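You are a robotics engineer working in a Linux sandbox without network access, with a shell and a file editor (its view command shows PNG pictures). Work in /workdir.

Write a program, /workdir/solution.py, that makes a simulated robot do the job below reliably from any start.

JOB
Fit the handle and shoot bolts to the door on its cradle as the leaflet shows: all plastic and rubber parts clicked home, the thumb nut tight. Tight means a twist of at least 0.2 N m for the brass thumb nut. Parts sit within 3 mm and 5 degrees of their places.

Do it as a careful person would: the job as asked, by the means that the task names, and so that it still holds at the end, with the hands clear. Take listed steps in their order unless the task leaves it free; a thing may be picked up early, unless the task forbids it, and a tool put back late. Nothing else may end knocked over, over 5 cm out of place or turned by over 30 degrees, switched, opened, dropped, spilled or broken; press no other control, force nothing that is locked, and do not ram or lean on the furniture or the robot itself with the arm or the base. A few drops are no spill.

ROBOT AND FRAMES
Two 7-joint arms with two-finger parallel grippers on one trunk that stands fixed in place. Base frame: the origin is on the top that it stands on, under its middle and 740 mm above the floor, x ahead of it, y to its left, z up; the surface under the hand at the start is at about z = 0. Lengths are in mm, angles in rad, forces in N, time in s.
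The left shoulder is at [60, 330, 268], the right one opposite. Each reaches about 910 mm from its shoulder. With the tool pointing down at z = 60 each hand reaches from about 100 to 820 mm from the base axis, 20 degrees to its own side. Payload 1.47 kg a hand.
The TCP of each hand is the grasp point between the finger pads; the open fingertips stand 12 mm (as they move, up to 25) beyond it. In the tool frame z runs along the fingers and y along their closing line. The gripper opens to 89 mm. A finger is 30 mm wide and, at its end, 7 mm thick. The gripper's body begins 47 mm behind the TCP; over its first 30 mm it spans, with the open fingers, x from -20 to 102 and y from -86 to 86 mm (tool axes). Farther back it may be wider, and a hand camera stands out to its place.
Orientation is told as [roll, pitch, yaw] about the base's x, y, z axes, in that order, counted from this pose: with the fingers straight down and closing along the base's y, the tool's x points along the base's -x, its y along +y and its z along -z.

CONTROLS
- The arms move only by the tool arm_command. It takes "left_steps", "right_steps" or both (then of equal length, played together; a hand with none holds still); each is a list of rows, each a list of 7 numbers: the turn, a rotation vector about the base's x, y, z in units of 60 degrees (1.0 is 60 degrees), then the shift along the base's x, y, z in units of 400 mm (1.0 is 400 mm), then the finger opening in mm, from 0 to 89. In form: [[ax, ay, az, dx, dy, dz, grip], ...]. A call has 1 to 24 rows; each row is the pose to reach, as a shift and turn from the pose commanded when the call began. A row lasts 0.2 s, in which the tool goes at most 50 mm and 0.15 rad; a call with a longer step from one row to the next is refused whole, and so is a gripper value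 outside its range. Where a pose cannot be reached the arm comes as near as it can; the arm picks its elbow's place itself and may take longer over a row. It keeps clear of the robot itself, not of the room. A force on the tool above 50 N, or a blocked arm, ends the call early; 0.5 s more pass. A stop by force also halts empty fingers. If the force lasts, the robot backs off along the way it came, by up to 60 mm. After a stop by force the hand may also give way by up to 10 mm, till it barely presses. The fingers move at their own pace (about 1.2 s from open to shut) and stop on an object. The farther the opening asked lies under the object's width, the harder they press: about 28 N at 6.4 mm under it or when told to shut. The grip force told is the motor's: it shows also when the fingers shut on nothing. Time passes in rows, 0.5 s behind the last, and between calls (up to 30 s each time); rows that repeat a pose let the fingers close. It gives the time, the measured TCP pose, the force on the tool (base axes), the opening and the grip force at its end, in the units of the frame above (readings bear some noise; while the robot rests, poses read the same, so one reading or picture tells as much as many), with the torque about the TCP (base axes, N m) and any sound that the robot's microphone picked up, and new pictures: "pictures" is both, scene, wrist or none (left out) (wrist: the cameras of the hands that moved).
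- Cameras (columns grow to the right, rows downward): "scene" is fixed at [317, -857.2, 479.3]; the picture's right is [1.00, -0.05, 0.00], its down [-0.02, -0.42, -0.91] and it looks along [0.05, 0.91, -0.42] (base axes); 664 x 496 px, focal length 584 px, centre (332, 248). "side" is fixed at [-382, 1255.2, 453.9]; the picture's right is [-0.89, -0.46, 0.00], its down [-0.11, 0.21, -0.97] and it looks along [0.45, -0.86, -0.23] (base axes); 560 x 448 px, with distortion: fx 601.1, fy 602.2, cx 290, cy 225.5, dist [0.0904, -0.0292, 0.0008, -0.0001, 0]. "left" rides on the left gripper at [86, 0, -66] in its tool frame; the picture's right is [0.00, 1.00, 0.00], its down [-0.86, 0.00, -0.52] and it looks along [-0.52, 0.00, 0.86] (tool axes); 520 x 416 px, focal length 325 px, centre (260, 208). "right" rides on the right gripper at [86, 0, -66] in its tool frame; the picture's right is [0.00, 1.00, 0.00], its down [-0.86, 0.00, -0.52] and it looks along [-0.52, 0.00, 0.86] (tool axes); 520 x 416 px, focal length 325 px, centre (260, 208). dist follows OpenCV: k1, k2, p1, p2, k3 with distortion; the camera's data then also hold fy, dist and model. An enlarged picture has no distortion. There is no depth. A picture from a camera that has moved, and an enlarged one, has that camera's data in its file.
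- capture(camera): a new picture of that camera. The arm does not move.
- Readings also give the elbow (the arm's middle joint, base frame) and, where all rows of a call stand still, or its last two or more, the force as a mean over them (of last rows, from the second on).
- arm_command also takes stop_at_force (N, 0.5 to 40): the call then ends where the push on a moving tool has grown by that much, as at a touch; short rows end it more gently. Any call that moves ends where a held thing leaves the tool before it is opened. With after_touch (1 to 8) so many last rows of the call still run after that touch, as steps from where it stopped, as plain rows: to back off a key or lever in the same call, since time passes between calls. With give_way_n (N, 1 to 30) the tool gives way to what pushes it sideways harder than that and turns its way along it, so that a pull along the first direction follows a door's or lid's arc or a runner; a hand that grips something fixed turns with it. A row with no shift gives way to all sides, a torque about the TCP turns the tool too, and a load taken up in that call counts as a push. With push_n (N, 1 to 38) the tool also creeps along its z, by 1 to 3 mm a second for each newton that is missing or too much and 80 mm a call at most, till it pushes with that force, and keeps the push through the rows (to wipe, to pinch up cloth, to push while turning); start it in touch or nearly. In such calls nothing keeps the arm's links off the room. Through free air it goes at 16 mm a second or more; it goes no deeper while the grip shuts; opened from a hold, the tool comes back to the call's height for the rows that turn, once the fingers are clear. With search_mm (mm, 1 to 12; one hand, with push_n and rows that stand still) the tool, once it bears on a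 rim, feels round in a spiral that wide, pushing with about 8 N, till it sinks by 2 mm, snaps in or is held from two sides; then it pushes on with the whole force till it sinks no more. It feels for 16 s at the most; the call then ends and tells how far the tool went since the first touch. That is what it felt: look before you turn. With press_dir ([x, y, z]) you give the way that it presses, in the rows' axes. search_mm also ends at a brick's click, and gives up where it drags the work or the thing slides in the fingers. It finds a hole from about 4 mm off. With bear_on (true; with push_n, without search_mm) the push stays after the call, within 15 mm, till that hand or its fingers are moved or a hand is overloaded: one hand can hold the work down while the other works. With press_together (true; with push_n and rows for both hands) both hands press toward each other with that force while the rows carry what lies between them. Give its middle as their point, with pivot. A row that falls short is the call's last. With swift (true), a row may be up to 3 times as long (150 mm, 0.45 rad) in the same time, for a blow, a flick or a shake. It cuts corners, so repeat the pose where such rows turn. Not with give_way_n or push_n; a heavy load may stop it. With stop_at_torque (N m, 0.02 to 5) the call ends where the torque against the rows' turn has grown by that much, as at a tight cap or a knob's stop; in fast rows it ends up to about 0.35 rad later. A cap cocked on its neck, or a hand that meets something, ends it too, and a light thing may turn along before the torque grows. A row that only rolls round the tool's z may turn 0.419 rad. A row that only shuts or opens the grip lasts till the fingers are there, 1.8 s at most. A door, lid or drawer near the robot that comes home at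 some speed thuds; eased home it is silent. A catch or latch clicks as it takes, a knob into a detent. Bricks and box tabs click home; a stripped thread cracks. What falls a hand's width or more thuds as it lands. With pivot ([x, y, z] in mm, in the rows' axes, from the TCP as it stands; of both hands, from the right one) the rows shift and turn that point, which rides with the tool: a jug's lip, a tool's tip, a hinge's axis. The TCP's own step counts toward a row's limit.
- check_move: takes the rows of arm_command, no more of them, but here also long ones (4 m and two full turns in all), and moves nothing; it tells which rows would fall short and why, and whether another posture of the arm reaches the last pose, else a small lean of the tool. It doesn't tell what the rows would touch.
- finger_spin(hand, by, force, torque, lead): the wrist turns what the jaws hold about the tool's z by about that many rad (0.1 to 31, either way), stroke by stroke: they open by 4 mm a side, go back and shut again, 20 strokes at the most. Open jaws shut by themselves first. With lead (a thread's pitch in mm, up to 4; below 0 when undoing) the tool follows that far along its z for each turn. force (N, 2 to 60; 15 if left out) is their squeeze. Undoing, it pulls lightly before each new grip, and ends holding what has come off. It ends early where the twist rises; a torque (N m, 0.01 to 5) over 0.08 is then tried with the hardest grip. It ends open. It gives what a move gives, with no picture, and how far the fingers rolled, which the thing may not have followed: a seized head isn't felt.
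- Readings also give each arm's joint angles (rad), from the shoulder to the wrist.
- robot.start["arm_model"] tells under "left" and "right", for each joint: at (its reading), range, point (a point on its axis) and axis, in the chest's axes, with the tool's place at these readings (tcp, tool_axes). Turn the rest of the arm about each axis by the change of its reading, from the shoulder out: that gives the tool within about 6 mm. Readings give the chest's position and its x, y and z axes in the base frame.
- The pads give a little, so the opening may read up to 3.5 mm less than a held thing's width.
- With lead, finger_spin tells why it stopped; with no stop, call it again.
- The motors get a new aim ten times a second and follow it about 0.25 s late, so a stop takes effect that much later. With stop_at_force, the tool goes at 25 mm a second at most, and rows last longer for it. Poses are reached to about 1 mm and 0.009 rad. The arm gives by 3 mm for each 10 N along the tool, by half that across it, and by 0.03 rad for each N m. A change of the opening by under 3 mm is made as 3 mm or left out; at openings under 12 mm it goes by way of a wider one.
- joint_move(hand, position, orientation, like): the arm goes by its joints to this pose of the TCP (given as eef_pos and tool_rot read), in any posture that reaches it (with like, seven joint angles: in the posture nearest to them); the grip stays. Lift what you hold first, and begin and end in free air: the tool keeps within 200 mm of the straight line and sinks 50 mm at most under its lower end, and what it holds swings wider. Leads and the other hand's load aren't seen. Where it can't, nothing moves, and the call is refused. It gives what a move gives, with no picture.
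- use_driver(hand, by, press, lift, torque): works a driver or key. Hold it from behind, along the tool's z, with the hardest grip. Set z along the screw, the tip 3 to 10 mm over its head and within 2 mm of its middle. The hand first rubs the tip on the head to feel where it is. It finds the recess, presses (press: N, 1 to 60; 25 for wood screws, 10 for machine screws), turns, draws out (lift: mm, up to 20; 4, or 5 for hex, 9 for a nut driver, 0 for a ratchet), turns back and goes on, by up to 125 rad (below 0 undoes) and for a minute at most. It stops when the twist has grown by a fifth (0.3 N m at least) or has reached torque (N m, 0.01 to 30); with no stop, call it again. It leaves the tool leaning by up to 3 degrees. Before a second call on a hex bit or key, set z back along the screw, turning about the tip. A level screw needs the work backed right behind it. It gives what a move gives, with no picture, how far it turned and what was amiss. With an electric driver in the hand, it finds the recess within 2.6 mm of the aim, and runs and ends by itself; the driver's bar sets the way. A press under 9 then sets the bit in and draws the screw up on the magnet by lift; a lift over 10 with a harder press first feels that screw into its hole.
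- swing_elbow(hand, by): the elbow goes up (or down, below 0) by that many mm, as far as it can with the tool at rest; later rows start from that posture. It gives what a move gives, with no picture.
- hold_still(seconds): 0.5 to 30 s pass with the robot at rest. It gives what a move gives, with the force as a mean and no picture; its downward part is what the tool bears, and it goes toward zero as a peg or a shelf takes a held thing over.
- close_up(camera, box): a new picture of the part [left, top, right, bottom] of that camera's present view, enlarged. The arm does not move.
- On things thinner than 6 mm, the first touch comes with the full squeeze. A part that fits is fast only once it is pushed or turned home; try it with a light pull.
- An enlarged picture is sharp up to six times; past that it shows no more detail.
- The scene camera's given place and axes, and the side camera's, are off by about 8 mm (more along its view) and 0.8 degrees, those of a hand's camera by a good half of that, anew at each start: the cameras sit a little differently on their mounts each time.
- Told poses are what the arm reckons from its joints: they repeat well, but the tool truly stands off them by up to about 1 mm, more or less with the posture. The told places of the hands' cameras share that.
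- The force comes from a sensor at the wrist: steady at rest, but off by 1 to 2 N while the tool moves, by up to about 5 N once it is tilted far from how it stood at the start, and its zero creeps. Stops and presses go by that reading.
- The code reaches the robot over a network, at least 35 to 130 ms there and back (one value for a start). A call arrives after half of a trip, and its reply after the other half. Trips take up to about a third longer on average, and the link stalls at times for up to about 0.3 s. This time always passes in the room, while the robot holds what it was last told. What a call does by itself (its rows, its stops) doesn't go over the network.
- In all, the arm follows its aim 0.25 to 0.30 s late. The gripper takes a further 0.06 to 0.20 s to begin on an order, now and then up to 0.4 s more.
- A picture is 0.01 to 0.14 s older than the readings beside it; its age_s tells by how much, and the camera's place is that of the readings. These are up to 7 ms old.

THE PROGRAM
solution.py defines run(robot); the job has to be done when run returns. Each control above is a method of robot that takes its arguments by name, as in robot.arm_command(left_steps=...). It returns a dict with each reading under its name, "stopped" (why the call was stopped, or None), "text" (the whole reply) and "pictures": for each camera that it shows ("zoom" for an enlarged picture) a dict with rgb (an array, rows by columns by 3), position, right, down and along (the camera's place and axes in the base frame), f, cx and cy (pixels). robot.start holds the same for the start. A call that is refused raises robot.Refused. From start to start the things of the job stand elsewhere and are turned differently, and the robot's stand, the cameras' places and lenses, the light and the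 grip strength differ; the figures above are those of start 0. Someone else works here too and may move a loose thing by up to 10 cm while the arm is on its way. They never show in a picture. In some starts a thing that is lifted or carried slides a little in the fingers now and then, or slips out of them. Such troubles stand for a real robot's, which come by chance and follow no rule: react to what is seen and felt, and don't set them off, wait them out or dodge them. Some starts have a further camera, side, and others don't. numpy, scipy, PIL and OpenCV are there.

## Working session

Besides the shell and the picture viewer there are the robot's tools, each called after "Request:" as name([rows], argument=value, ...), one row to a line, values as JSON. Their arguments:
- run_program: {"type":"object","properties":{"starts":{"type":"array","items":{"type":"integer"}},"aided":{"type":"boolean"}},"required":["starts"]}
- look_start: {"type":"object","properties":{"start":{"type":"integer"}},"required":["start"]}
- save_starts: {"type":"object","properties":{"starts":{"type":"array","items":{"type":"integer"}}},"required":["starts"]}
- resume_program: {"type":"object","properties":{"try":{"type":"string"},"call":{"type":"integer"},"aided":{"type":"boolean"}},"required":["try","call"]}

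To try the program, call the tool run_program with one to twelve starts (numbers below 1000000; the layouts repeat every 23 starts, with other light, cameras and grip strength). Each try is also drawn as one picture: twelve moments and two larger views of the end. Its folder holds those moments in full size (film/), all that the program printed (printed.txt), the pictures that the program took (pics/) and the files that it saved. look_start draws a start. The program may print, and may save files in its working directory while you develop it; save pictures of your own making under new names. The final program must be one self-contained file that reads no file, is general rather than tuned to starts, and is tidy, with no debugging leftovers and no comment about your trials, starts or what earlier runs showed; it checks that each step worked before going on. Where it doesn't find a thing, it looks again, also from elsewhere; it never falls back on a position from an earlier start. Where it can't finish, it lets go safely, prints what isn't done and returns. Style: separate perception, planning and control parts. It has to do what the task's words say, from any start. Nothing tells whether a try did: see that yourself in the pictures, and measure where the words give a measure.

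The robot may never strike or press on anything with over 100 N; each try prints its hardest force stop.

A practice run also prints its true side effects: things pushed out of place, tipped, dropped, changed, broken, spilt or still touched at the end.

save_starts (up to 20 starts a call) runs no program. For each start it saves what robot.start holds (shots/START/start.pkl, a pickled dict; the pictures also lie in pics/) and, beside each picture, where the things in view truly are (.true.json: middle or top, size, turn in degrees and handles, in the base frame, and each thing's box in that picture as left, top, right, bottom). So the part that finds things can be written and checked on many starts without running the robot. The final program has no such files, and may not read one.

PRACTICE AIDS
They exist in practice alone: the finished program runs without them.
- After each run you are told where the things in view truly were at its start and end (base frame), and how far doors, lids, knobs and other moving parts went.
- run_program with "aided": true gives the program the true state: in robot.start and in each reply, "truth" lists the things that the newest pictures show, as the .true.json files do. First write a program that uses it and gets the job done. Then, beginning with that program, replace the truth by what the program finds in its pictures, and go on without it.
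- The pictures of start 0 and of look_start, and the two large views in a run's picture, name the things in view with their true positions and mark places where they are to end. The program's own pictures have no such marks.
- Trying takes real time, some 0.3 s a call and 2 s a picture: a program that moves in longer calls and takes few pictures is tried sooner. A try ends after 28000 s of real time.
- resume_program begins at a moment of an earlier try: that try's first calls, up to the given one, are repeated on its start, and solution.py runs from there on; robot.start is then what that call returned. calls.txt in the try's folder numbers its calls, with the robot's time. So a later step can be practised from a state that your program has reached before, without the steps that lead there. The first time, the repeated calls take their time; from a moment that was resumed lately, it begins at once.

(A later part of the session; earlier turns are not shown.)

```bash
cd /workdir && cat src/00*.py src/10_geometry.py src/20_shapes.py
```

```text
"""Fits a handle and shoot bolts to a door on its cradle, in the order of the leaflet.

Parts of this file: geometry, shapes of the things, perception, planning, control, the job.
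Lengths are in mm, angles in rad; poses are 4x4 matrices in the base frame.
"""
import itertools
from collections import namedtuple

import cv2
import numpy as np
from scipy.optimize import least_squares
from scipy.spatial.transform import Rotation

# ======================================================================================
# Geometry
# ======================================================================================

PI = np.pi
X, Y, Z = np.eye(3)
TOOL_DOWN = np.diag([-1.0, 1.0, -1.0])


def unit(v):
    v = np.asarray(v, float)
    return v / np.maximum(np.linalg.norm(v, axis=-1, keepdims=True), 1e-9)


def turn(vector):
    """Rotation matrix of a rotation vector."""
    return cv2.Rodrigues(np.asarray(vector, float))[0]


def turn_vector(matrix):
    return Rotation.from_matrix(matrix).as_rotvec()


def pose(rotation=None, position=None):
    T = np.eye(4)
    if rotation is not None:
        T[:3, :3] = rotation
    if position is not None:
        T[:3, 3] = position
    return T


def at(x=0.0, y=0.0, z=0.0, yaw=0.0):
    return pose(turn(yaw * Z), (x, y, z))


def inverse(T):
    return pose(T[:3, :3].T, -T[:3, :3].T @ T[:3, 3])


def apply(T, points):
    return np.asarray(points, float) @ T[:3, :3].T + T[:3, 3]


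def shifted(T, shift):
    return pose(T[:3, :3], T[:3, 3] + shift)


def moved(T, step):
    """T turned about its own origin by step[:3] and shifted by step[3:], in base axes."""
    return pose(turn(step[:3]) @ T[:3, :3], T[:3, 3] + step[3:])


def difference(A, B):
    """The step that takes pose B to pose A."""
    return np.r_[turn_vector(A[:3, :3] @ B[:3, :3].T), A[:3, 3] - B[:3, 3]]


def distance(A, B):
    return float(np.linalg.norm(A[:3, 3] - B[:3, 3]))


def angle(a, b):
    return float(np.arccos(np.clip(unit(a) @ unit(b), -1, 1)))


def align(a, b):
    """The smallest rotation that takes direction a to direction b."""
    axis = np.cross(a, b)
    if np.linalg.norm(axis) < 1e-6:
        axis = np.cross(a, X if abs(unit(a)[0]) < 0.9 else Y)
    return turn(unit(axis) * angle(a, b))


def yaw_of(T):
    return float(np.arctan2(T[1, 0], T[0, 0]))


def wrap(a, period=2 * PI):
    return (a + period / 2) % period - period / 2


def body_top(planes, x, y, swell=0.0):
    """The height of a convex body over each place; 0 beside it."""
    rise = np.where(np.abs(planes[:, 2]) < 1e-6, 1e-6, planes[:, 2])
    offsets = planes[:, 3] + swell * np.hypot(planes[:, 0], planes[:, 1])
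    bounds = (offsets - x[..., None] * planes[:, 0] - y[..., None] * planes[:, 1]) / rise
    top = bounds[..., rise > 0].min(axis=-1)
    return np.where(top >= bounds[..., rise < 0].max(axis=-1), top, 0.0)


class Solids:
    """A set of convex bodies, each given by its planes as rows (normal, offset) and its corners."""

    def __init__(self, bodies=()):
        self.bodies = list(bodies)
        self.planes = np.vstack([planes for planes, _ in self.bodies] or [np.zeros((0, 4))])
        self.corners = np.vstack([corners for _, corners in self.bodies] or [np.zeros((0, 3))])
        self.starts = np.cumsum([0] + [len(planes) for planes, _ in self.bodies[:-1]])

    def __add__(self, other):
        return Solids(self.bodies + other.bodies)

    def placed(self, T):
        back = pose(T[:3, :3].T, T[:3, :3].T @ T[:3, 3])
        return Solids((planes @ back, apply(T, corners)) for planes, corners in self.bodies)

    def gaps(self, points):
        """How far each point lies outside each body (below 0 inside)."""
        heights = points @ self.planes[:, :3].T - self.planes[:, 3]
        return np.maximum.reduceat(heights, self.starts, axis=1)

    def near(self, centre, radius):
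        if not self.bodies:
            return self
        return Solids(itertools.compress(self.bodies, self.gaps(np.array([centre]))[0] < radius))

    def clearance(self, points):
        return self.gaps(points).min(axis=1) if self.bodies else np.full(len(points), 1e3)

    def level_under(self, points):
        """The height of the first thing under each point, or of the bench."""
        heights = np.zeros(np.shape(points)[:-1])
        for planes, corners in self.bodies:
            top = body_top(planes, points[..., 0], points[..., 1])
            heights = np.maximum(heights, np.where(top <= points[..., 2], top, 0))
        return heights

    def _spans(self, points, eye, margin):
        """Where the line from each point (0) to the eye (1) enters and leaves each body."""
        room = self.planes[:, 3] + margin - points @ self.planes[:, :3].T
        rate = (eye - points) @ self.planes[:, :3].T
        rate[np.abs(rate) < 1e-9] = 1e-9
        crossing = room / rate
        enter = np.maximum.reduceat(np.where(rate < 0, crossing, 0.0), self.starts, axis=1)
        leave = np.minimum.reduceat(np.where(rate > 0, crossing, 1.0), self.starts, axis=1)
        return np.maximum(enter, 0), np.minimum(leave, 1)

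    def hide(self, points, eye, margin=0.0):
        """Which points cannot be seen from the eye; the margin swells the bodies."""
        if not self.bodies or not len(points):
            return np.zeros(len(points), bool)
        enter, leave = self._spans(points, eye, margin)
        return (enter < leave).any(axis=1)

    def first_hit(self, points, eye):
        """What the eye meets first on its way to each point."""
        if not self.bodies:
            return points
        enter, leave = self._spans(points, eye, 0.0)
        return points + (eye - points) * np.where(enter < leave, leave, 0).max(axis=1, keepdims=True)


class Shape:
    """A thing's convex bodies, and points along the edges that it shows in a picture."""

    def __init__(self, spacing=2.0):
        self.spacing = spacing
        self.points, self.tangents = np.zeros((0, 3)), np.zeros((0, 3))
        self.walls = np.zeros((0, 5))  # points on axes of round walls, with radius and flare
        self.solids = Solids()

    def _add(self, points, tangents):
        self.points = np.vstack([self.points, points])
        self.tangents = np.vstack([self.tangents, tangents])
        return self

    def _body(self, sides, foot, z0, top, z1):
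        corners = np.vstack([np.c_[foot, np.full(len(foot), z0)], np.c_[top, np.full(len(top), z1)]])
        self.solids += Solids([(np.vstack([sides, (0, 0, 1, z1), (0, 0, -1, -z0)]), corners)])

    def _fractions(self, length):
        count = max(2, int(round(length / self.spacing)))
        return (np.arange(count) + 0.5) / count

    def line(self, a, b):
        a, b = np.array(a, float), np.array(b, float)
        s = self._fractions(np.linalg.norm(b - a))
        return self._add(a + s[:, None] * (b - a), np.tile(unit(b - a), (len(s), 1)))

    def outline(self, polygon, z):
        for a, b in zip(polygon, polygon[1:] + polygon[:1]):
            self.line((*a, z), (*b, z))
        return self

    def circle(self, r, z, x=0.0, y=0.0):
        a = 2 * PI * self._fractions(max(2 * PI * r, 12 * self.spacing))
        return self._add(np.c_[x + r * np.cos(a), y + r * np.sin(a), z + 0 * a],
                         np.c_[-np.sin(a), np.cos(a), 0 * a])

    def prism(self, polygon, z0, z1, edges="top foot sides"):
        """A convex polygon, anticlockwise, raised from z0 to z1."""
        corners = np.array(polygon, float)
        normals = unit((np.roll(corners, -1, axis=0) - corners)[:, ::-1] * (1, -1))
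        sides = np.c_[normals, np.zeros(len(corners)), (normals * corners).sum(axis=1)]
        self._body(sides, corners, z0, corners, z1)
        if "top" in edges:
            self.outline(polygon, z1)
        if "foot" in edges:
            self.outline(polygon, z0)
        if "sides" in edges:
            for corner in polygon:
                self.line((*corner, z0), (*corner, z1))
        return self

    def box(self, x0, x1, y0, y1, z0, z1, edges="top foot sides"):
        return self.prism(rectangle(x0, x1, y0, y1), z0, z1, edges)

    def cone(self, r0, z0, r1, z1, x=0.0, y=0.0, edges="top foot sides", facets=20):
        flare = (r1 - r0) / (z1 - z0)
        a = 2 * PI * np.arange(facets) / facets
        sides = np.c_[np.cos(a), np.sin(a), -flare + 0 * a,
                      r0 * np.cos(PI / facets) - flare * z0 + x * np.cos(a) + y * np.sin(a)]
        ring = np.c_[np.cos(a + PI / facets), np.sin(a + PI / facets)]
        self._body(sides / np.hypot(1, flare), (x, y) + r0 * ring, z0, (x, y) + r1 * ring, z1)
        if "top" in edges:
            self.circle(r1, z1, x, y)
        if "foot" in edges:
            self.circle(r0, z0, x, y)
        if "sides" in edges:
            s = self._fractions(2 * (z1 - z0))
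            self.walls = np.vstack([self.walls, np.c_[x + 0 * s, y + 0 * s, z0 + s * (z1 - z0),
                                                      r0 + s * (r1 - r0), flare + 0 * s]])
        return self

    def cylinder(self, r, z0, z1, x=0.0, y=0.0, edges="top foot sides", facets=20):
        return self.cone(r, z0, r, z1, x, y, edges, facets)

    def join(self, other, T):
        """Adds a shape without round walls at pose T."""
        self.solids += other.solids.placed(T)
        return self._add(apply(T, other.points), other.tangents @ T[:3, :3].T)

    def edges(self, eye):
        """Edge points and tangents, with the contours of round walls as seen from the eye."""
        points, tangents = [self.points], [self.tangents]
        axis, radius, flare = self.walls[:, :3], self.walls[:, 3], self.walls[:, 4]
        sight = eye - axis
        cosine = (radius + flare * sight[:, 2]) / np.maximum(np.hypot(sight[:, 0], sight[:, 1]), 1e-6)
        shown = np.abs(cosine) < 1
        for side in (-1, 1):
            a = np.arctan2(sight[:, 1], sight[:, 0]) + side * np.arccos(np.clip(cosine, -1, 1))
            outward = np.c_[np.cos(a), np.sin(a), 0 * a]
            points.append((axis + radius[:, None] * outward)[shown])
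            tangents.append(unit(Z + flare[:, None] * outward)[shown])
        return np.vstack(points), np.vstack(tangents)


def rectangle(x0, x1, y0, y1):
    (x0, x1), (y0, y1) = sorted((x0, x1)), sorted((y0, y1))
    return [(x0, y0), (x1, y0), (x1, y1), (x0, y1)]


# ======================================================================================
# Shapes of the things
# ======================================================================================
# The cradle, the door and the kit board have x across the bench and z = 0 at their feet.
# A part has z = 0 at the face on which it is seated, with z up as it is fitted.

SPINDLE_X = -15.0
CRADLE_FLOOR, CRADLE_TOP, BOARD_TOP = 12.0, 52.0, 14.0
BOSS_TOP = 18.2
GUIDE_BOSSES = [(SPINDLE_X - 20 * side, side * y) for side in (-1, 1) for y in (70, 140)]
BUFFER_BOSSES = [(46, -150), (46, 150)]
GUIDE_STANDS = [(-30, 54), (-90, 54), (-90, 0), (-90, -54)]
BUFFER_STANDS = [(-30, 0), (-30, -54)]
WASHER_PEG = (90, 54)


def cradle_shape():
    def tab(thickness, low, high):
        wedge = Shape(3.0).prism([(0, 0), (thickness, 0), (thickness, high), (0, low)], -9, 9)
        return Shape().join(wedge, pose(np.c_[X, Z, -Y]))

    corner, nest = tab(6.7, 5, 10), tab(5.7, 5.7, 10)
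    s = Shape(5.0).box(-74.8, 74.8, -199.7, 199.7, 0, CRADLE_FLOOR, "top")
    for k in (-1, 1):
        s.box(-74.8, 74.8, 160 * k, 194.8 * k, CRADLE_FLOOR, CRADLE_TOP)
        for j in (-1, 1):
            s.cylinder(6.6, CRADLE_FLOOR, 13.2, 57 * j, 75 * k, "top", 8)
            s.cylinder(5.5, 13.2, 17.5, 57 * j, 75 * k, "", 6)
            s.join(corner, at(65.6 * j, 169.7 * k, CRADLE_TOP, (j - 1) * PI / 2))
            s.join(corner, at(56 * j, 180.6 * k, CRADLE_TOP, k * PI / 2))
        for y in (0, -62):
            s.join(nest, at(SPINDLE_X + 9.4 * k, y, CRADLE_FLOOR, (k - 1) * PI / 2))
    s.join(nest, at(SPINDLE_X, 12.3, CRADLE_FLOOR, PI / 2))
    s.join(nest, at(SPINDLE_X, -80.3, CRADLE_FLOOR, -PI / 2))
    s.spacing = 2.0
    return s.outline(rectangle(52.6, 65.8, -28, 28), CRADLE_FLOOR + 0.1)


def door_shape():
    s = Shape(6.0).box(-65, 65, -180, 180, 0, 2, "foot")
    for k in (-1, 1):
        notch = SPINDLE_X - 20 * k
        s.box(65 * k, 63.3 * k, -180, 180, 0, 26, "").line((65 * k, -180, 26), (65 * k, 180, 26))
        for x0, x1, top in ((-65, notch - 7, 26), (notch - 7, notch + 7, BOSS_TOP), (notch + 7, 65, 26)):
            s.box(x0, x1, 180 * k, 178.3 * k, 0, top, "").line((x0, 180 * k, top), (x1, 180 * k, top))
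        for j in (-1, 1):
            s.line((notch + 7 * j, 179.3 * k, BOSS_TOP), (notch + 7 * j, 179.3 * k, 26))
            s.line((65 * j, 180 * k, 0), (65 * j, 180 * k, 26))
        s.box(65, 73, 78 * k, 122 * k, 0, 10, "")
    s.spacing = 3.0
    for x, y in GUIDE_BOSSES:
        s.box(x - 21, x + 21, y - 8, y + 8, 2, BOSS_TOP, "top sides")
        s.circle(2.55, BOSS_TOP, x - 13, y).circle(2.55, BOSS_TOP, x + 13, y)
    for x, y in BUFFER_BOSSES:
        s.box(x - 9, x + 9, y - 9, y + 9, 2, 12, "top sides").circle(3.5, 12, x, y)
    for y in (-100, -35, 35, 100):
        s.circle(2, 2.2, 47, y)
    s.box(SPINDLE_X - 20, SPINDLE_X + 20, -20, 20, 2, 6, "top")
    s.spacing = 1.5
    return s.circle(9, 6, SPINDLE_X, 0)


def board_shape():
    s = Shape(6.0).box(-120, 120, -80, 80, 0, BOARD_TOP, "top")
    s.spacing = 1.2
    for x, y in GUIDE_STANDS:
        s.circle(2.8, BOARD_TOP, x - 13, y).circle(2.8, BOARD_TOP, x + 13, y)
    for x, y in BUFFER_STANDS:
        s.circle(3.7, BOARD_TOP, x, y)
    s.circle(9.2, BOARD_TOP, 30, 54)
    return s.cylinder(6, BOARD_TOP, 21, *WASHER_PEG, "", 8).cylinder(2.6, 21, 31, *WASHER_PEG, "", 8)


def rack_shape():
    s = Shape(4.0).box(-105, 105, -44.2, 44.2, 0, 7, "top")
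    for x in (-60, 60):
        s.box(x - 4, x + 4, -42.3, 42.3, 7, 17, "top")
    return s


def leaflet_shape():
    face = Shape(6.0).outline(rectangle(0, 297, -210, 210), 0)
    stand = Shape().prism([(0, 0), (200, 0), (148.5, 257.2)], -210, 210, "")
    return Shape().join(face, pose(turn(-PI / 3 * Y))).join(stand, pose(np.c_[X, Z, -Y]))


def other_kit_shape():
    """The kit board of the next work place."""
    return Shape(4.0).box(-108, 108, -116, 116, 0, 30, "top")


def other_kit_room():
    """That board, with the room that the things on and behind it take."""
    s = other_kit_shape().box(-95, 95, -100, 0, 0, 64).box(-100, 100, 0, 116, 0, 108)
    return s.box(-115, 125, 116, 700, 0, 80).solids


def robot_room():
    """The arms' columns, the trunk and the wall behind the bench."""
    s = Shape().cylinder(62, 0, 500, -5, 0).box(790, 900, -1200, 1200, 0, 900)
    for y in (-330, 330):
        s.cylinder(66, 0, 16, 60, y).cylinder(50, 16, 300, 60, y).box(-60, 60, y - 30, y + 30, 0, 70)
    return s.solids


def handle_shape():
    s = Shape(2.0).box(-11.9, 79.8, -8.9, 8.9, 0, 9.5).cylinder(8, 9.5, 37, edges="sides")
    s.spacing = 1.3
    s.cylinder(17.1, 37, 39.7, edges="top").cylinder(6, 39.7, 52, edges="foot sides")
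    s.box(-4, 4, -4, 4, 52, 68, "top sides").cylinder(3, 68, 85, edges="sides")
    return s.cone(3, 85, 2, 86, edges="top")


def bush_shape():
    s = Shape(1.0).cylinder(13, 0.3, 7.7).circle(6.25, 7.7)
    return s.cylinder(9, -5, 0.3, edges="foot sides").circle(6.25, -5)


def crank_shape():
    plate = [(-27, -7), (-10, -13), (10, -13), (27, -7), (27, 7), (10, 13), (-10, 13), (-27, 7)]
    s = Shape(1.2).prism(plate, 0, 4).box(-9, 9, -9, 9, 4, 16)
    s.outline(rectangle(-4.25, 4.25, -4.25, 4.25), 16).outline(rectangle(-4.25, 4.25, -4.25, 4.25), 0)
    for x in (-20, 20):
        s.cylinder(3, 4, 15.5, x, 0, "sides", 12).cone(3, 15.5, 2, 16.5, x, 0, "top sides", 12)
    return s


def bolt_shape():
    s = Shape(3.0).prism([(-7, -6), (188, -6), (196, -3), (196, 3), (188, 6), (-7, 6)], 0, 3.8)
    s.spacing = 0.6
    return s.circle(3.35, 3.8).circle(3.35, 0)


def clip_shape():
    return Shape(0.7).cylinder(7, 0, 9.8).cone(7, 9.8, 4.5, 11.6, edges="").circle(3, 0)


def guide_shape():
    s = Shape(1.0).box(-18.8, 18.8, -6.8, 6.8, 4.5, 12.8, "top sides")
    s.line((-7, -6.8, 4.5), (7, -6.8, 4.5)).line((-7, 6.8, 4.5), (7, 6.8, 4.5))
    for k in (-1, 1):
        s.box(6.9 * k, 19 * k, -7, 7, 0, 4.5, "foot sides")
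        s.cylinder(2.5, -6, 0, 13 * k, 0, "sides", 12).cone(1.5, -7, 2.5, -6, 13 * k, 0, "foot sides", 12)
    return s


def washer_shape():
    return Shape(0.8).cylinder(11, 0.3, 2.7).circle(3.4, 2.7).circle(3.4, 0.3)


def nut_shape():
    return Shape(1.0).cylinder(12.4, 3.3, 12.6).circle(3.25, 12.6).cylinder(7, 0, 3.3, edges="").circle(3.25, 0)


def buffer_shape():
    s = Shape(0.8).cylinder(7.95, 0, 15).cone(7.95, 15, 5.95, 17, edges="top sides")
    return s.cylinder(3.5, -5.7, 0, edges="sides").cone(2.55, -7, 3.5, -5.7, edges="foot sides")


Pinch = namedtuple("Pinch", "middle axis width half_length half_height")
Pinch.__doc__ = "Two opposite faces that the fingers can close on."
Colour = namedtuple("Colour", "contrast low high")
Colour.__doc__ = "How a part stands out from its ground, and its range, in redness, yellowness and lightness."

RED = Colour((1.3, 0, 0), (0.42, -0.3, -2), (2, 0.7, 2))
BLUE = Colour((-1, -1, 0), (-2, -2, -2), (-0.08, -0.22, 2))
BRASS = Colour((-1.8, 1.8, 0), (-0.15, 0.36, -2), (0.42, 2, 2))
BLACK = Colour((-0.5, -0.5, -1), (-0.2, -0.25, -3), (0.22, 0.22, -0.1))
PALE = Colour((-1.3, -1.3, 0.9), (-0.15, -0.2, -0.45), (0.17, 0.2, 3))
DARK = Colour((0, 0, 0), (-0.3, -0.35, -3), (0.1, 0.1, 1))


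class Kind:
    """A sort of part. folds tells how often it repeats about its z (0 if it is round).

    rests lists how it can lie: the direction that then points down, in degrees from its -z and round its z.
    """

    def __init__(self, name, count, shape, colour, folds, rests, pinches, reversible=False):
        self.name, self.count, self.shape, self.colour = name, count, shape, colour
        self.folds, self.pinches = folds, pinches
        corners = shape.solids.corners
        self.middle = (corners.min(axis=0) + corners.max(axis=0)) / 2
        self.radius = float(np.linalg.norm(corners - self.middle, axis=1).max())
        self.rests = [self.lying(*np.radians(rest)) for rest in rests]
        self.twins = [at(yaw=2 * PI * k / (folds or 24)) for k in range(folds or 24)]
        self.faces = [np.eye(4)] + reversible * [pose(turn(PI * X), 2 * self.middle[2] * Z)]

    def lying(self, tilt, azimuth):
        """The pose of the part on a level ground, with its middle over the origin."""
        down = (np.sin(tilt) * np.cos(azimuth), np.sin(tilt) * np.sin(azimuth), -np.cos(tilt))
        R = align(down, -Z)
        return pose(R, -np.r_[(R @ self.middle)[:2], (self.shape.solids.corners @ R[2]).min()])

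    def spun(self, T, step):
        """A pose, turned about the vertical through the origin in every way that looks different."""
        folds = self.folds if abs(T[2, 2]) > 0.999 else 1
        return [at(yaw=a) @ T for a in np.arange(0, 2 * PI / folds - 1e-6, step)] if folds else [T]

    def twin(self, T, like):
        """Of the poses that come to the same as T, the one turned most like another."""
        twins = [T @ face @ twin for face in self.faces for twin in self.twins]
        T = max(twins, key=lambda twin: (twin[:3, :3] * like[:3, :3]).sum())
        return T if self.folds else pose(align(like[:3, 2], T[:3, 2]) @ like[:3, :3], T[:3, 3])

    def misfit(self, T, seat):
        """How far any point of the part is from its place."""
        corners = self.shape.solids.corners
        return float(np.linalg.norm(apply(self.twin(T, seat), corners) - apply(seat, corners), axis=1).max())


HANDLE = Kind("handle", 1, handle_shape(), PALE, 1, [(0, 0), (78, 90), (78, -90), (82, 180), (135, 0)],
              [Pinch((0, 0, 60), X, 8, 4, 8), Pinch((0, 0, 60), Y, 8, 4, 8),
               Pinch((0, 0, 23), X, 16, 0, 12), Pinch((0, 0, 23), Y, 16, 0, 12)])
BUSH = Kind("bush", 1, bush_shape(), PALE, 0, [(0, 0), (53, 90), (90, 90), (180, 90)],
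            [Pinch((0, 0, 4), X, 26, 0, 3.7)])
CRANK = Kind("crank", 1, crank_shape(), BRASS, 2, [(0, 0), (108, 90), (110, 0), (180, 0)],
             [Pinch((0, 0, 10), Y, 18, 9, 6), Pinch((0, 0, 2), Y, 26, 10, 2), Pinch((0, 0, 2), X, 54, 7, 2)])
BOLT = Kind("shoot bolt", 2, bolt_shape(), DARK, 1, [(0, 0)], [Pinch((62, 0, 1.9), Y, 12, 30, 1.9)], True)
CLIP = Kind("clip", 2, clip_shape(), RED, 0, [(0, 0), (90, 90), (180, 90)], [Pinch((0, 0, 5), X, 14, 0, 4.8)])
GUIDE = Kind("bolt guide", 4, guide_shape(), BLUE, 2, [(90, 90), (0, 0), (180, 0), (90, 0), (50, 90)],
             [Pinch((0, 0, 8.6), Y, 13.8, 18, 4.2), Pinch((0, 0, 6.4), X, 38, 6.8, 6.4)])
WASHER = Kind("washer", 1, washer_shape(), PALE, 0, [(0, 0)], [Pinch((0, 0, 1.5), X, 22, 0, 1.2)], True)
NUT = Kind("thumb nut", 1, nut_shape(), BRASS, 0, [(0, 0), (90, 90), (180, 90)],
           [Pinch((0, 0, 8), X, 24.8, 0, 4.6)])
BUFFER = Kind("buffer", 2, buffer_shape(), BLACK, 0, [(90, 90), (0, 0), (50, 90), (135, 90), (180, 90)],
              [Pinch((0, 0, 7.5), X, 16, 0, 7.5)])
SMALL_KINDS = [BUSH, CRANK, CLIP, GUIDE, WASHER, NUT, BUFFER]
DOOR, CRADLE, BOARD = door_shape(), cradle_shape(), board_shape()
RACK, LEAFLET, OTHER_KIT = rack_shape(), leaflet_shape(), other_kit_shape()


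def fingertip(gap):
    """How far the fingertips stand beyond the TCP at this opening."""
    return np.sqrt(55.0 ** 2 - (gap / 2 - 9) ** 2) - 29.3


def finger_boxes(gap):
    """Fingers and their links as boxes in the tool frame, each with a spacing for probe points."""
    tip, boxes = fingertip(gap), []
    for k in (-1, 1):
        for half_width, y0, y1, z0, z1, spacing in ((13, 0, 7, -3, 0, 3.3), (15, 0, 7, -3, -1.1, 4),
                                                    (16, 0, 7, -14, -3, 4), (16, 0, 7, -39, -14, 8),
                                                    (8, 7, 13.5, -40, -9, 7), (15, 2, 19, -66, -39, 12),
                                                    (7, 19, 35, -70, -47, 14), (7, 35, 51, -84, -60, 14)):
            sides = sorted((k * (gap / 2 + y0), k * (gap / 2 + y1)))
            boxes.append((-half_width, half_width, *sides, tip + z0, tip + z1, spacing))
    return boxes


HAND_BOXES = [(-21, 31, -50, 50, -80, -47, 11), (-37, 37, -50, 50, -160, -80, 18),
              (-52, -37, -17, 17, -122, -80, 17), (73, 95, -13, 13, -92, -65, 13),
              (95, 110, -13, 13, -98, -76, 13), (37, 73, -5, 5, -122, -92, 18),
              (-45, 45, -50, 50, -290, -160, 30)]


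def box_probes(boxes):
    grids = []
    for *limits, spacing in boxes:
        axes = [np.linspace(low, high, int(np.ceil((high - low) / spacing)) + 1)
                for low, high in zip(limits[::2], limits[1::2])]
        grids.append(np.stack(np.meshgrid(*axes), axis=-1).reshape(-1, 3))
    return np.vstack(grids)


def finger_solids(gap):
    s = Shape()
    for *limits, _ in finger_boxes(gap):
        s.box(*limits, edges="")
    return s.solids

cat: 'src/00*.py': No such file or directory
```

```bash
cd /workdir && cat src/30_fit.py src/35_bench.py
```

```text
# ======================================================================================
# Perception
# ======================================================================================

class View:
    """A picture with its camera's pose, and the bodies of the hand that stand in its way."""

    def __init__(self, picture, correction=None, blockers=None):
        axes = np.c_[picture["right"], picture["down"], picture["along"]]
        self.told = pose(Rotation.from_matrix(axes).as_matrix(), picture["position"])
        self.pose = self.told if correction is None else self.told @ correction
        self.f, self.centre = picture["f"], np.array([picture["cx"], picture["cy"]]) - 0.5
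        self.rgb = picture["rgb"]
        self.size = np.array(self.rgb.shape[1::-1])
        self.blockers = blockers or Solids()
        self._blurred, self._fields = {}, {}

    @property
    def eye(self):
        return self.pose[:3, 3]

    def project(self, points):
        local = (points - self.eye) @ self.pose[:3, :3]
        return self.centre + self.f * local[..., :2] / np.maximum(local[..., 2:], 1e-3)

    def rays(self, pixels):
        flat = (np.atleast_2d(pixels) - self.centre) / self.f
        return unit(np.c_[flat, np.ones(len(flat))] @ self.pose[:3, :3].T)

    def on_level(self, pixels, z):
        rays = self.rays(pixels)
        return self.eye + rays * (z - self.eye[2]) / np.minimum(rays[:, 2:], -0.05)

    def covers(self, points, border=3):
        pixels = self.project(points)
        return ((pixels > border) & (pixels < self.size - 1 - border)).all(axis=-1)

    def pixel_size(self, point):
        return max(float((point - self.eye) @ self.pose[:3, 2]), 1.0) / self.f

    def colours(self, points, blur=0.8):
        """The colours at these points in space, from a picture smoothed over so many pixels."""
        level = int(np.clip(round(2 * np.log2(blur / 0.8)), 0, 7))
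        if level not in self._blurred:
            self._blurred[level] = cv2.GaussianBlur(self.rgb.astype(np.float32), (0, 0), 0.8 * 2 ** (level / 2))
        pixels = self.project(points).astype(np.float32).reshape(len(points), -1, 2)
        values = cv2.remap(self._blurred[level], pixels, None, cv2.INTER_LINEAR, borderMode=cv2.BORDER_REPLICATE)
        return values.reshape(*points.shape[:-1], 3)

    def shrunk(self, scale):
        """The picture at a smaller scale, and where the hand leaves it free."""
        size = np.maximum(np.round(self.size * scale).astype(int), 8)
        small = cv2.resize(self.rgb.astype(np.float32), size, interpolation=cv2.INTER_AREA)
        free = np.ones(small.shape[:2], np.uint8)
        for _, corners in self.blockers.bodies:
            outline = np.clip((self.project(corners) + 0.5) * size / self.size - 0.5, -1e4, 1e4)
            cv2.fillConvexPoly(free, cv2.convexHull(np.round(outline).astype(np.int32)), 0)
        return small, cv2.erode(free, np.ones((5, 5)))

    def edge_field(self, scale):
        """For each pixel of the shrunk picture, the edge there as a complex number of twice its angle."""
        scale = min(round(scale, 2), 1.0)
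        if scale not in self._fields:
            small, free = self.shrunk(scale)
            small = cv2.GaussianBlur(small, (0, 0), 0.7)
            slope = cv2.Sobel(small, -1, 1, 0) + 1j * cv2.Sobel(small, -1, 0, 1)
            field = np.square(slope).sum(axis=2) / np.square(8 * (small.mean(axis=2) + 50))
            self._fields[scale] = np.pad(free * field / (np.abs(field) + 0.04 ** 2), 1).astype(np.complex64)
        return self._fields[scale]


Fit = namedtuple("Fit", "pose score seen")
Fit.__doc__ = "A pose, the share of the edges in sight that the pictures confirm, and their count."


def edges_in_sight(shape, T, view, others=None):
    """Edge points of a shape at pose T that a view should show, with their tangents."""
    eye = apply(inverse(T), view.eye)
    points, tangents = shape.edges(eye)
    shown = ~shape.solids.hide(points, eye, -0.12)
    points, tangents = apply(T, points[shown]), tangents[shown] @ T[:3, :3].T
    shown = view.covers(points) & (np.abs((tangents * unit(points - view.eye)).sum(axis=1)) < 0.96)
    points, tangents = points[shown], tangents[shown]
    shown = ~view.blockers.hide(points, view.eye, 0.4)
    if others is not None:
        shown &= ~others.hide(points, view.eye, -0.2)
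    return points[shown], tangents[shown]


def find_edges(view, points, tangents, reach):
    """Looks across each edge point, within a reach, for the likeliest step in colour.

    Returns the directions looked in, the offsets found and how clear each step is (0 to 1).
    """
    pixel = view.pixel_size(points.mean(axis=0))
    pitch = max(reach / 8, 0.6 * pixel)
    half = max(int(round(reach / pitch)), 2) + 2
    offsets = np.arange(-half, half + 1) * pitch
    across = unit(np.cross(tangents, points - view.eye))
    along = np.array([-1.0, 0.0, 1.0]) * max(1.3 * pixel, 0.3)
    grid = (points[:, None, None] + offsets[None, :, None, None] * across[:, None, None]
            + along[None, None, :, None] * tangents[:, None, None])
    blur = max(0.8, 0.8 * pitch / pixel)
    colours = view.colours(grid, blur)
    profile = colours.mean(axis=2)
    slope = np.linalg.norm(profile[:, 2:] - profile[:, :-2], axis=2) / (2 * pitch / pixel)
    drift = np.linalg.norm(colours[:, 1:-1, 2] - colours[:, 1:-1, 0], axis=2) / (2 * along[2] / pixel)
    slope = np.maximum(slope - drift, 0) * np.hypot(blur, 1.0) / (profile[:, 1:-1].mean(axis=2) + 50)
    peak = (slope[:, 1:-1] >= slope[:, :-2]) & (slope[:, 1:-1] > slope[:, 2:])
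    clarity = slope[:, 1:-1] ** 2 / (slope[:, 1:-1] ** 2 + 0.045 ** 2)
    merit = peak * clarity * slope[:, 1:-1] ** 0.3 * np.exp(-(offsets[2:-2] / offsets[-3]) ** 2)
    rows, best = np.arange(len(points)), merit.argmax(axis=1)
    before, top, after = (slope[rows, best + k] for k in range(3))
    between = np.clip(0.5 * (before - after) / np.minimum(before - 2 * top + after, -1e-9), -0.5, 0.5)
    return across, offsets[2:-2][best] + between * pitch, (peak * clarity)[rows, best]


def fit(shape, T, views, slack, reaches=(3.0, 1.5, 0.8, 0.4), others=None, axes=None):
    """Moves a shape from pose T till its edges lie on those in the pictures.

    slack tells how far the pose may be off T: three turns, then three shifts, about and
    along the given axes (those of the base frame if left out).
    """
    basis = np.kron(np.eye(2), np.eye(3) if axes is None else axes)
    prior = basis @ np.diag(1 / np.square(slack)) @ basis.T
    start, score, seen = T, 0.0, 0
    for reach in np.repeat(reaches, 2):
        found = []
        for view in views:
            points, tangents = edges_in_sight(shape, T, view, others)
            if len(points):
                floor = max(0.12, 0.6 * view.pixel_size(T[:3, 3]))
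                found.append((points, *find_edges(view, points, tangents, reach), np.full(len(points), floor)))
        if sum(len(f[0]) for f in found) < 8:
            return Fit(T, 0.0, 0)
        points, across, offsets, clarity, floor = (np.concatenate(column) for column in zip(*found))
        jacobian = np.c_[np.cross(points - T[:3, 3], across), across]
        drift, step = difference(T, start), np.zeros(6)
        for share in (1.0, 0.6, 0.4, 0.3):
            scale = np.maximum(share * reach, floor)
            weights = clarity / (1 + ((offsets - jacobian @ step) / scale) ** 2) ** 2 / (2 * scale) ** 2
            step = np.linalg.solve(jacobian.T @ (weights[:, None] * jacobian) + prior,
                                   jacobian.T @ (weights * offsets) - prior @ drift)
        T = moved(T, step)
        misses = (offsets - jacobian @ step) / np.maximum(2 * floor, 0.35)
        score, seen = float(np.mean(clarity * np.exp(-misses ** 2))), len(points)
    return Fit(T, score, seen)


def grid(centre, half_x, half_y, cell):
    """Level points around a centre."""
    xs, ys = (np.arange(-round(half / cell), round(half / cell) + 1) * cell for half in (half_x, half_y))
    return np.stack(np.meshgrid(xs, ys, [0.0]), axis=-1).reshape(-1, 3) + centre


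def search(shape, guesses, view, shifts, cell, count):
    """Tries a shape at each guessed pose with each shift; gives the poses that match a view best."""
    field = view.edge_field(view.pixel_size(guesses[0][:3, 3]) / cell)
    scale = (np.array(field.shape[::-1]) - 2) / view.size
    lens = np.array([[view.f * scale[0], 0, (view.centre[0] + 0.5) * scale[0] + 1],
                     [0, view.f * scale[1], (view.centre[1] + 0.5) * scale[1] + 1], [0, 0, 1]]) @ view.pose[:3, :3].T
    offsets, matches = (shifts @ lens.T).astype(np.float32), []
    for T in guesses:
        eye = apply(inverse(T), view.eye)
        points, tangents = shape.edges(eye)
        chosen = np.linspace(0, len(points) - 1, min(len(points), 240)).astype(int)
        chosen = chosen[~shape.solids.hide(points[chosen], eye, -0.12)]
        points, tangents = apply(T, points[chosen]), tangents[chosen] @ T[:3, :3].T
        along = (view.project(points + tangents) - view.project(points)) @ (1, 1j) * view.pixel_size(T[:3, 3])
        weights = -np.conj(along) ** 2 / (np.abs(along) + 1e-6) / np.abs(along).sum()
        u, v, w = ((points - view.eye) @ lens.T).astype(np.float32).T[:, None, :] + offsets.T[:, :, None]
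        columns = np.clip((u / w).astype(np.int32), 0, field.shape[1] - 1)
        rows = np.clip((v / w).astype(np.int32), 0, field.shape[0] - 1)
        scores = (field[rows, columns] @ weights.astype(np.complex64)).real
        for _ in range(min(count, 3)):
            best = scores.argmax()
            matches.append((scores[best], shifted(T, shifts[best])))
            scores[np.abs(shifts - shifts[best]).max(axis=1) < 8 * cell] = -1
    corners, distinct = shape.solids.corners[::5], []
    for score, T in sorted(matches, key=lambda match: -match[0]):
        if score < 0 or len(distinct) == count:
            break
        if all(np.abs(apply(T, corners) - apply(other, corners)).max() > 5 * cell for other in distinct):
            distinct.append(T)
    return distinct


def mount_correction(sightings):
    """How a camera truly sits on its hand, from (view, pose) sightings of a thing flat on the bench."""
    def misfits(p):
        correction, thing = pose(turn(p[:3]), p[3:6]), at(p[6], p[7], 0, p[8])
        errors = [difference(view.told @ correction @ inverse(view.pose) @ T, thing) for view, T in sightings]
        return np.r_[np.ravel(np.array(errors) / (0.004, 0.004, 0.002, 0.5, 0.5, 0.7)), p[:3] / 0.01, p[3:6] / 8]

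    T = sightings[0][1]
    solution = least_squares(misfits, np.r_[np.zeros(6), T[:2, 3], yaw_of(T)], loss="soft_l1", x_scale="jac")
    return pose(turn(solution.x[:3]), solution.x[3:6]), at(*solution.x[6:8], 0, solution.x[8])


FLAT = (0.001, 0.001, 0.05, 6, 6, 0.5)
FREE = (0.3, 0.3, 0.3, 4, 4, 4)


def tones(colours):
    """Redness, yellowness and lightness, on scales that don't depend on the exposure."""
    red, green, blue = np.moveaxis(np.log(colours + 5.0), -1, 0)
    return np.stack([red - green, green - blue, np.log(colours.mean(axis=-1) + 5)], axis=-1)


def has_colour(kind, T, view, others=None):
    """Whether a view shows the part's colour where the part should be."""
    inside = np.vstack([(corners + corners.mean(axis=0)) / 2 for _, corners in kind.shape.solids.bodies])
    inside = apply(T, inside)
    shown = view.covers(inside) & ~view.blockers.hide(inside, view.eye)
    if others is not None:
        shown &= ~others.hide(inside, view.eye, -1.0)
    if shown.sum() < 4:
        return True
    ring = np.exp(1j * np.linspace(0, 2 * PI, 40)) * (min(kind.radius, 30) + 6)
    ground = apply(T, kind.middle) + np.c_[ring.real, ring.imag, np.zeros(len(ring))]
    tone = np.median(tones(view.colours(inside[shown])), axis=0)
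    tone[2] -= np.median(tones(view.colours(ground))[:, 2])
    return bool(np.all((tone > kind.colour.low) & (tone < kind.colour.high)))


def blobs(kind, view, count):
    """Pixels where something of a part's size and colour stands out from its ground, the clearest first."""
    cell = kind.radius / 6
    small, free = view.shrunk(min(view.pixel_size(view.on_level(view.size / 2, 10)[0]) / cell, 1.0))
    ground = cv2.medianBlur(np.clip(small, 0, 255).astype(np.uint8), 25)
    tone = tones(cv2.GaussianBlur(small, (0, 0), 1.6))
    tone[..., 2] -= tones(ground)[..., 2]
    fits = np.all((tone > np.subtract(kind.colour.low, 0.08)) & (tone < np.add(kind.colour.high, 0.08)), axis=2)
    tone[..., :2] -= tones(ground)[..., :2]
    response = np.maximum(tone @ kind.colour.contrast, 0).astype(np.float32) * fits
    response = (cv2.GaussianBlur(response, (0, 0), 2.0) - cv2.GaussianBlur(response, (0, 0), 6.0)) * free
    rows, columns = np.nonzero((response > 0.07) & (response == cv2.dilate(response, np.ones((9, 9)))))
    order = np.argsort(-response[rows, columns])[:count]
    return (np.c_[columns, rows][order] + 0.5) * view.size / small.shape[1::-1] - 0.5


def best_fit(shape, poses, views, slack, reaches, others=None):
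    fits = [fit(shape, T, views, slack, reaches, others) for T in poses]
    return max(fits, key=lambda f: f.score * f.seen / (f.seen + 25), default=Fit(np.eye(4), 0.0, 0))


def find_flat(shape, views, centre, half_x, half_y, yaws, others=None, cell=3.0):
    """Looks in a region of the bench for a thing that stands flat."""
    poses = []
    for view in views:
        shifts = grid((0, 0, 0), half_x, half_y, cell)
        shifts = shifts[view.covers(shifts + centre, -100)]
        if len(shifts):
            poses += search(shape, [at(*centre, yaw) for yaw in yaws], view, shifts, cell, 2)
    return best_fit(shape, poses, views, FLAT, (2 * cell, cell, 1.5, 0.8), others)


def guesses_at(kind, rests, view, pixel, ground):
    """Poses of a part whose middle shows at a pixel, for each way to lie on the ground."""
    step = min(0.26, 5 / kind.radius)
    placed = [(T, view.on_level(pixel, ground + apply(T, kind.middle)[2])[0]) for T in rests]
    return [shifted(spun, (x, y, ground)) for T, (x, y, _) in placed for spun in kind.spun(T, step)]


def pose_from_two(kind, point, views, others, any_way):
    """The pose of a part near a point, from two views of it. It lies in a usual way, or in any way."""
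    rests = kind.rests
    if any_way:
        tilts = np.radians(np.arange(0, 181, 20) if kind is not BOLT else (6, 12, 20))
        rests = [kind.lying(tilt, azimuth) for tilt in tilts for azimuth in (
            np.arange(0, 2 * PI / kind.folds, 0.4 / max(np.sin(tilt), 0.25)) if kind.folds else [PI / 2])]
    cell = max(kind.radius / 30, 0.6)
    lateral = grid((0, 0, 0), 12 * cell, 12 * cell, cell)
    poses = []
    for first, second in (views, views[::-1]):
        guesses = [shifted(T, point - apply(T, kind.middle))
                   for rest in rests for T in kind.spun(rest, min(0.2, 6 / kind.radius))]
        ray = unit(point - first.eye)
        along = (np.arange(-25, 26)[:, None, None] * cell * ray + grid((0, 0, 0), cell, cell, cell)).reshape(-1, 3)
        for T in search(kind.shape, guesses, first, lateral, cell, 6):
            poses += search(kind.shape, [T], second, along, cell, 1)
    return best_fit(kind.shape, poses, views, FREE, (4 * cell, 2.5 * cell, 1.5 * cell, 0.5), others)


class Thing:
    """A shape at a pose. A part has a kind, and is loose till it is fitted."""

    def __init__(self, shape, T, kind=None, score=1.0, room=None):
        self.shape, self.pose, self.kind, self.score = shape, T, kind, score
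        self.room = room or shape.solids
        self.loose = kind is not None

    @property
    def middle(self):
        return apply(self.pose, self.kind.middle if self.kind else (0, 0, 0))


class Bench:
    """What is known of the things on the bench."""

    def __init__(self):
        self.things = []
        self.door = self.cradle = self.board = None
        self.foreign = robot_room()

    def add(self, *arguments, **options):
        self.things.append(Thing(*arguments, **options))
        return self.things[-1]

    def solids(self, without=(), loose=True):
        things = [t for t in self.things if t not in without and (loose or not t.loose)]
        return Solids(body for t in things for body in t.room.placed(t.pose).bodies) + self.foreign

    def loose(self, kind):
        return sorted((t for t in self.things if t.kind is kind and t.loose), key=lambda t: -t.score)

    def wanted(self, kind):
        return kind.count - sum(t.kind is kind and not t.loose for t in self.things)

    def in_work_place(self, points):
        """Which points lie on this job's stretch of the bench, clear of the things that aren't part of it."""
        offsets = points[:, 1] - self.cradle.pose[1, 3]
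        return (offsets > -610) & (offsets < 520) & (points[:, 0] > -40) & (self.foreign.clearance(points) > 4)

    def note(self, kind, found):
        """Takes a sighting of a part, unless something better is known to be there."""
        middle = apply(found.pose, kind.middle)
        rivals = [t for t in self.things if t.kind and (t.kind is kind or max(kind.radius, t.kind.radius) < 35)
                  and np.linalg.norm(t.middle - middle) < 0.6 * min(kind.radius + t.kind.radius, 50)]
        if all(t.loose and t.score < found.score for t in rivals):
            self.things = [t for t in self.things if t not in rivals]
            self.add(kind.shape, found.pose, kind, found.score)

    def find_fixtures(self, views):
        """Finds the things that stand still around the cradle."""
        x, y, _ = self.cradle.pose[:3, 3]
        square, others = (-0.05, 0, 0.05), self.solids()
        for centre, half_y in (((570, y - 40, 0), 200), ((540, y + 800, 0), 250)):
            found = find_flat(LEAFLET, views, centre, 90, half_y, np.arange(-3, 4) * 0.04, cell=4.0)
            if found.score > 0.3:
                self.foreign += LEAFLET.solids.placed(found.pose)
            else:
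                self.foreign += Solids(body for shift in (-half_y, half_y)
                                       for body in LEAFLET.solids.placed(at(530, centre[1] + shift)).bodies)
        found = find_flat(OTHER_KIT, views, (x + 30, y + 600, 0), 120, 170, square)
        if found.score > 0.35:
            self.foreign += other_kit_room().placed(found.pose)
        found = find_flat(BOARD, views, (x + 20, y - 320, 0), 100, 120, square, others)
        if found.score > 0.3:
            self.board = self.add(BOARD, found.pose)
        found = find_flat(RACK, views, (330, y + 310, 0), 230, 120, np.arange(-12, 13) * 0.05, others)
        if found.score > 0.3:
            self.add(RACK, found.pose)

    def find_small(self, kind, view):
        fixed = self.solids(loose=False)
        raised, tried = fixed.placed(at(z=6)), 0
        for pixel in blobs(kind, view, 60):
            point = raised.first_hit(view.on_level(pixel, 6), view.eye)
            known = [t for t in self.things if t.kind and t.score > 0.5
                     and np.linalg.norm(view.project(t.middle) - pixel) * view.pixel_size(t.middle) < 11]
            if known or not self.in_work_place(point)[0] or tried >= kind.count + 3:
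                continue
            tried, cell = tried + 1, max(view.pixel_size(point[0]), 0.9)
            near = fixed.near(point[0], 110)
            guesses = guesses_at(kind, kind.rests, view, pixel, near.level_under(point[0]))
            poses = search(kind.shape, guesses, view, grid((0, 0, 0), kind.radius / 2, kind.radius / 2, cell), cell, 3)
            found = best_fit(kind.shape, poses, [view], (0.03, 0.03, 0.2, 3, 3, 0.3), (2.5, 1.2), near)
            if found.score > 0.3 and found.seen > 25 and has_colour(kind, found.pose, view, near):
                self.note(kind, found)

    def find_long(self, kind, view, levels, rests):
        """Searches a whole view for the handle or a bolt."""
        others, cell = self.solids(loose=False), 3.0
        corners = view.on_level(view.size * np.array([(0.5, 0.5), (0, 0), (1, 1)]), 0)
        half = min(np.linalg.norm(corners[1:] - corners[0], axis=1).max(), 450)
        for level in levels:
            centre = corners[0] + level * Z
            shifts = grid((0, 0, 0), half, half, cell)
            shifts = shifts[view.covers(shifts + centre, 10) & self.in_work_place(shifts + centre + 8 * Z)]
            shifts = shifts[np.abs(others.near(centre, half).level_under(shifts + centre + 60 * Z) - level) < 13]
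            if not len(shifts):
                continue
            guesses = [shifted(T, centre) for rest in rests for T in kind.spun(rest, 2 * cell / kind.radius)]
            for T in search(kind.shape, guesses, view, shifts, cell, 2 * kind.count + 2):
                found = fit(kind.shape, T, [view], (0.02, 0.02, 0.1, 6, 6, 0.5), (5, 3, 1.5, 0.8), others)
                if found.score > 0.35 and found.seen > 70 and has_colour(kind, found.pose, view, others):
                    self.note(kind, found)

    def scan(self, view, kinds, thorough=False):
        """Notes the loose parts of these kinds that a view shows."""
        for kind in kinds:
            if kind is BOLT:
                self.find_long(kind, view, (0, 17, CRADLE_TOP + BOSS_TOP), kind.rests)
            elif kind is HANDLE:
                self.find_long(kind, view, (0, CRADLE_FLOOR) if thorough else (0,), kind.rests[:5 if thorough else 1])
            else:
                self.find_small(kind, view)

    def find_racked_bolts(self, views):
        for rack in [t for t in self.things if t.shape is RACK]:
            for y in (-23, 23):
                poses = [rack.pose @ at(0, y, 17.1, yaw) @ at(-BOLT.middle[0]) for yaw in (0, PI)]
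                found = best_fit(BOLT.shape, poses, views, FLAT, (5, 3, 1.5, 0.8))
                if found.score > 0.35:
                    self.note(BOLT, found)
```

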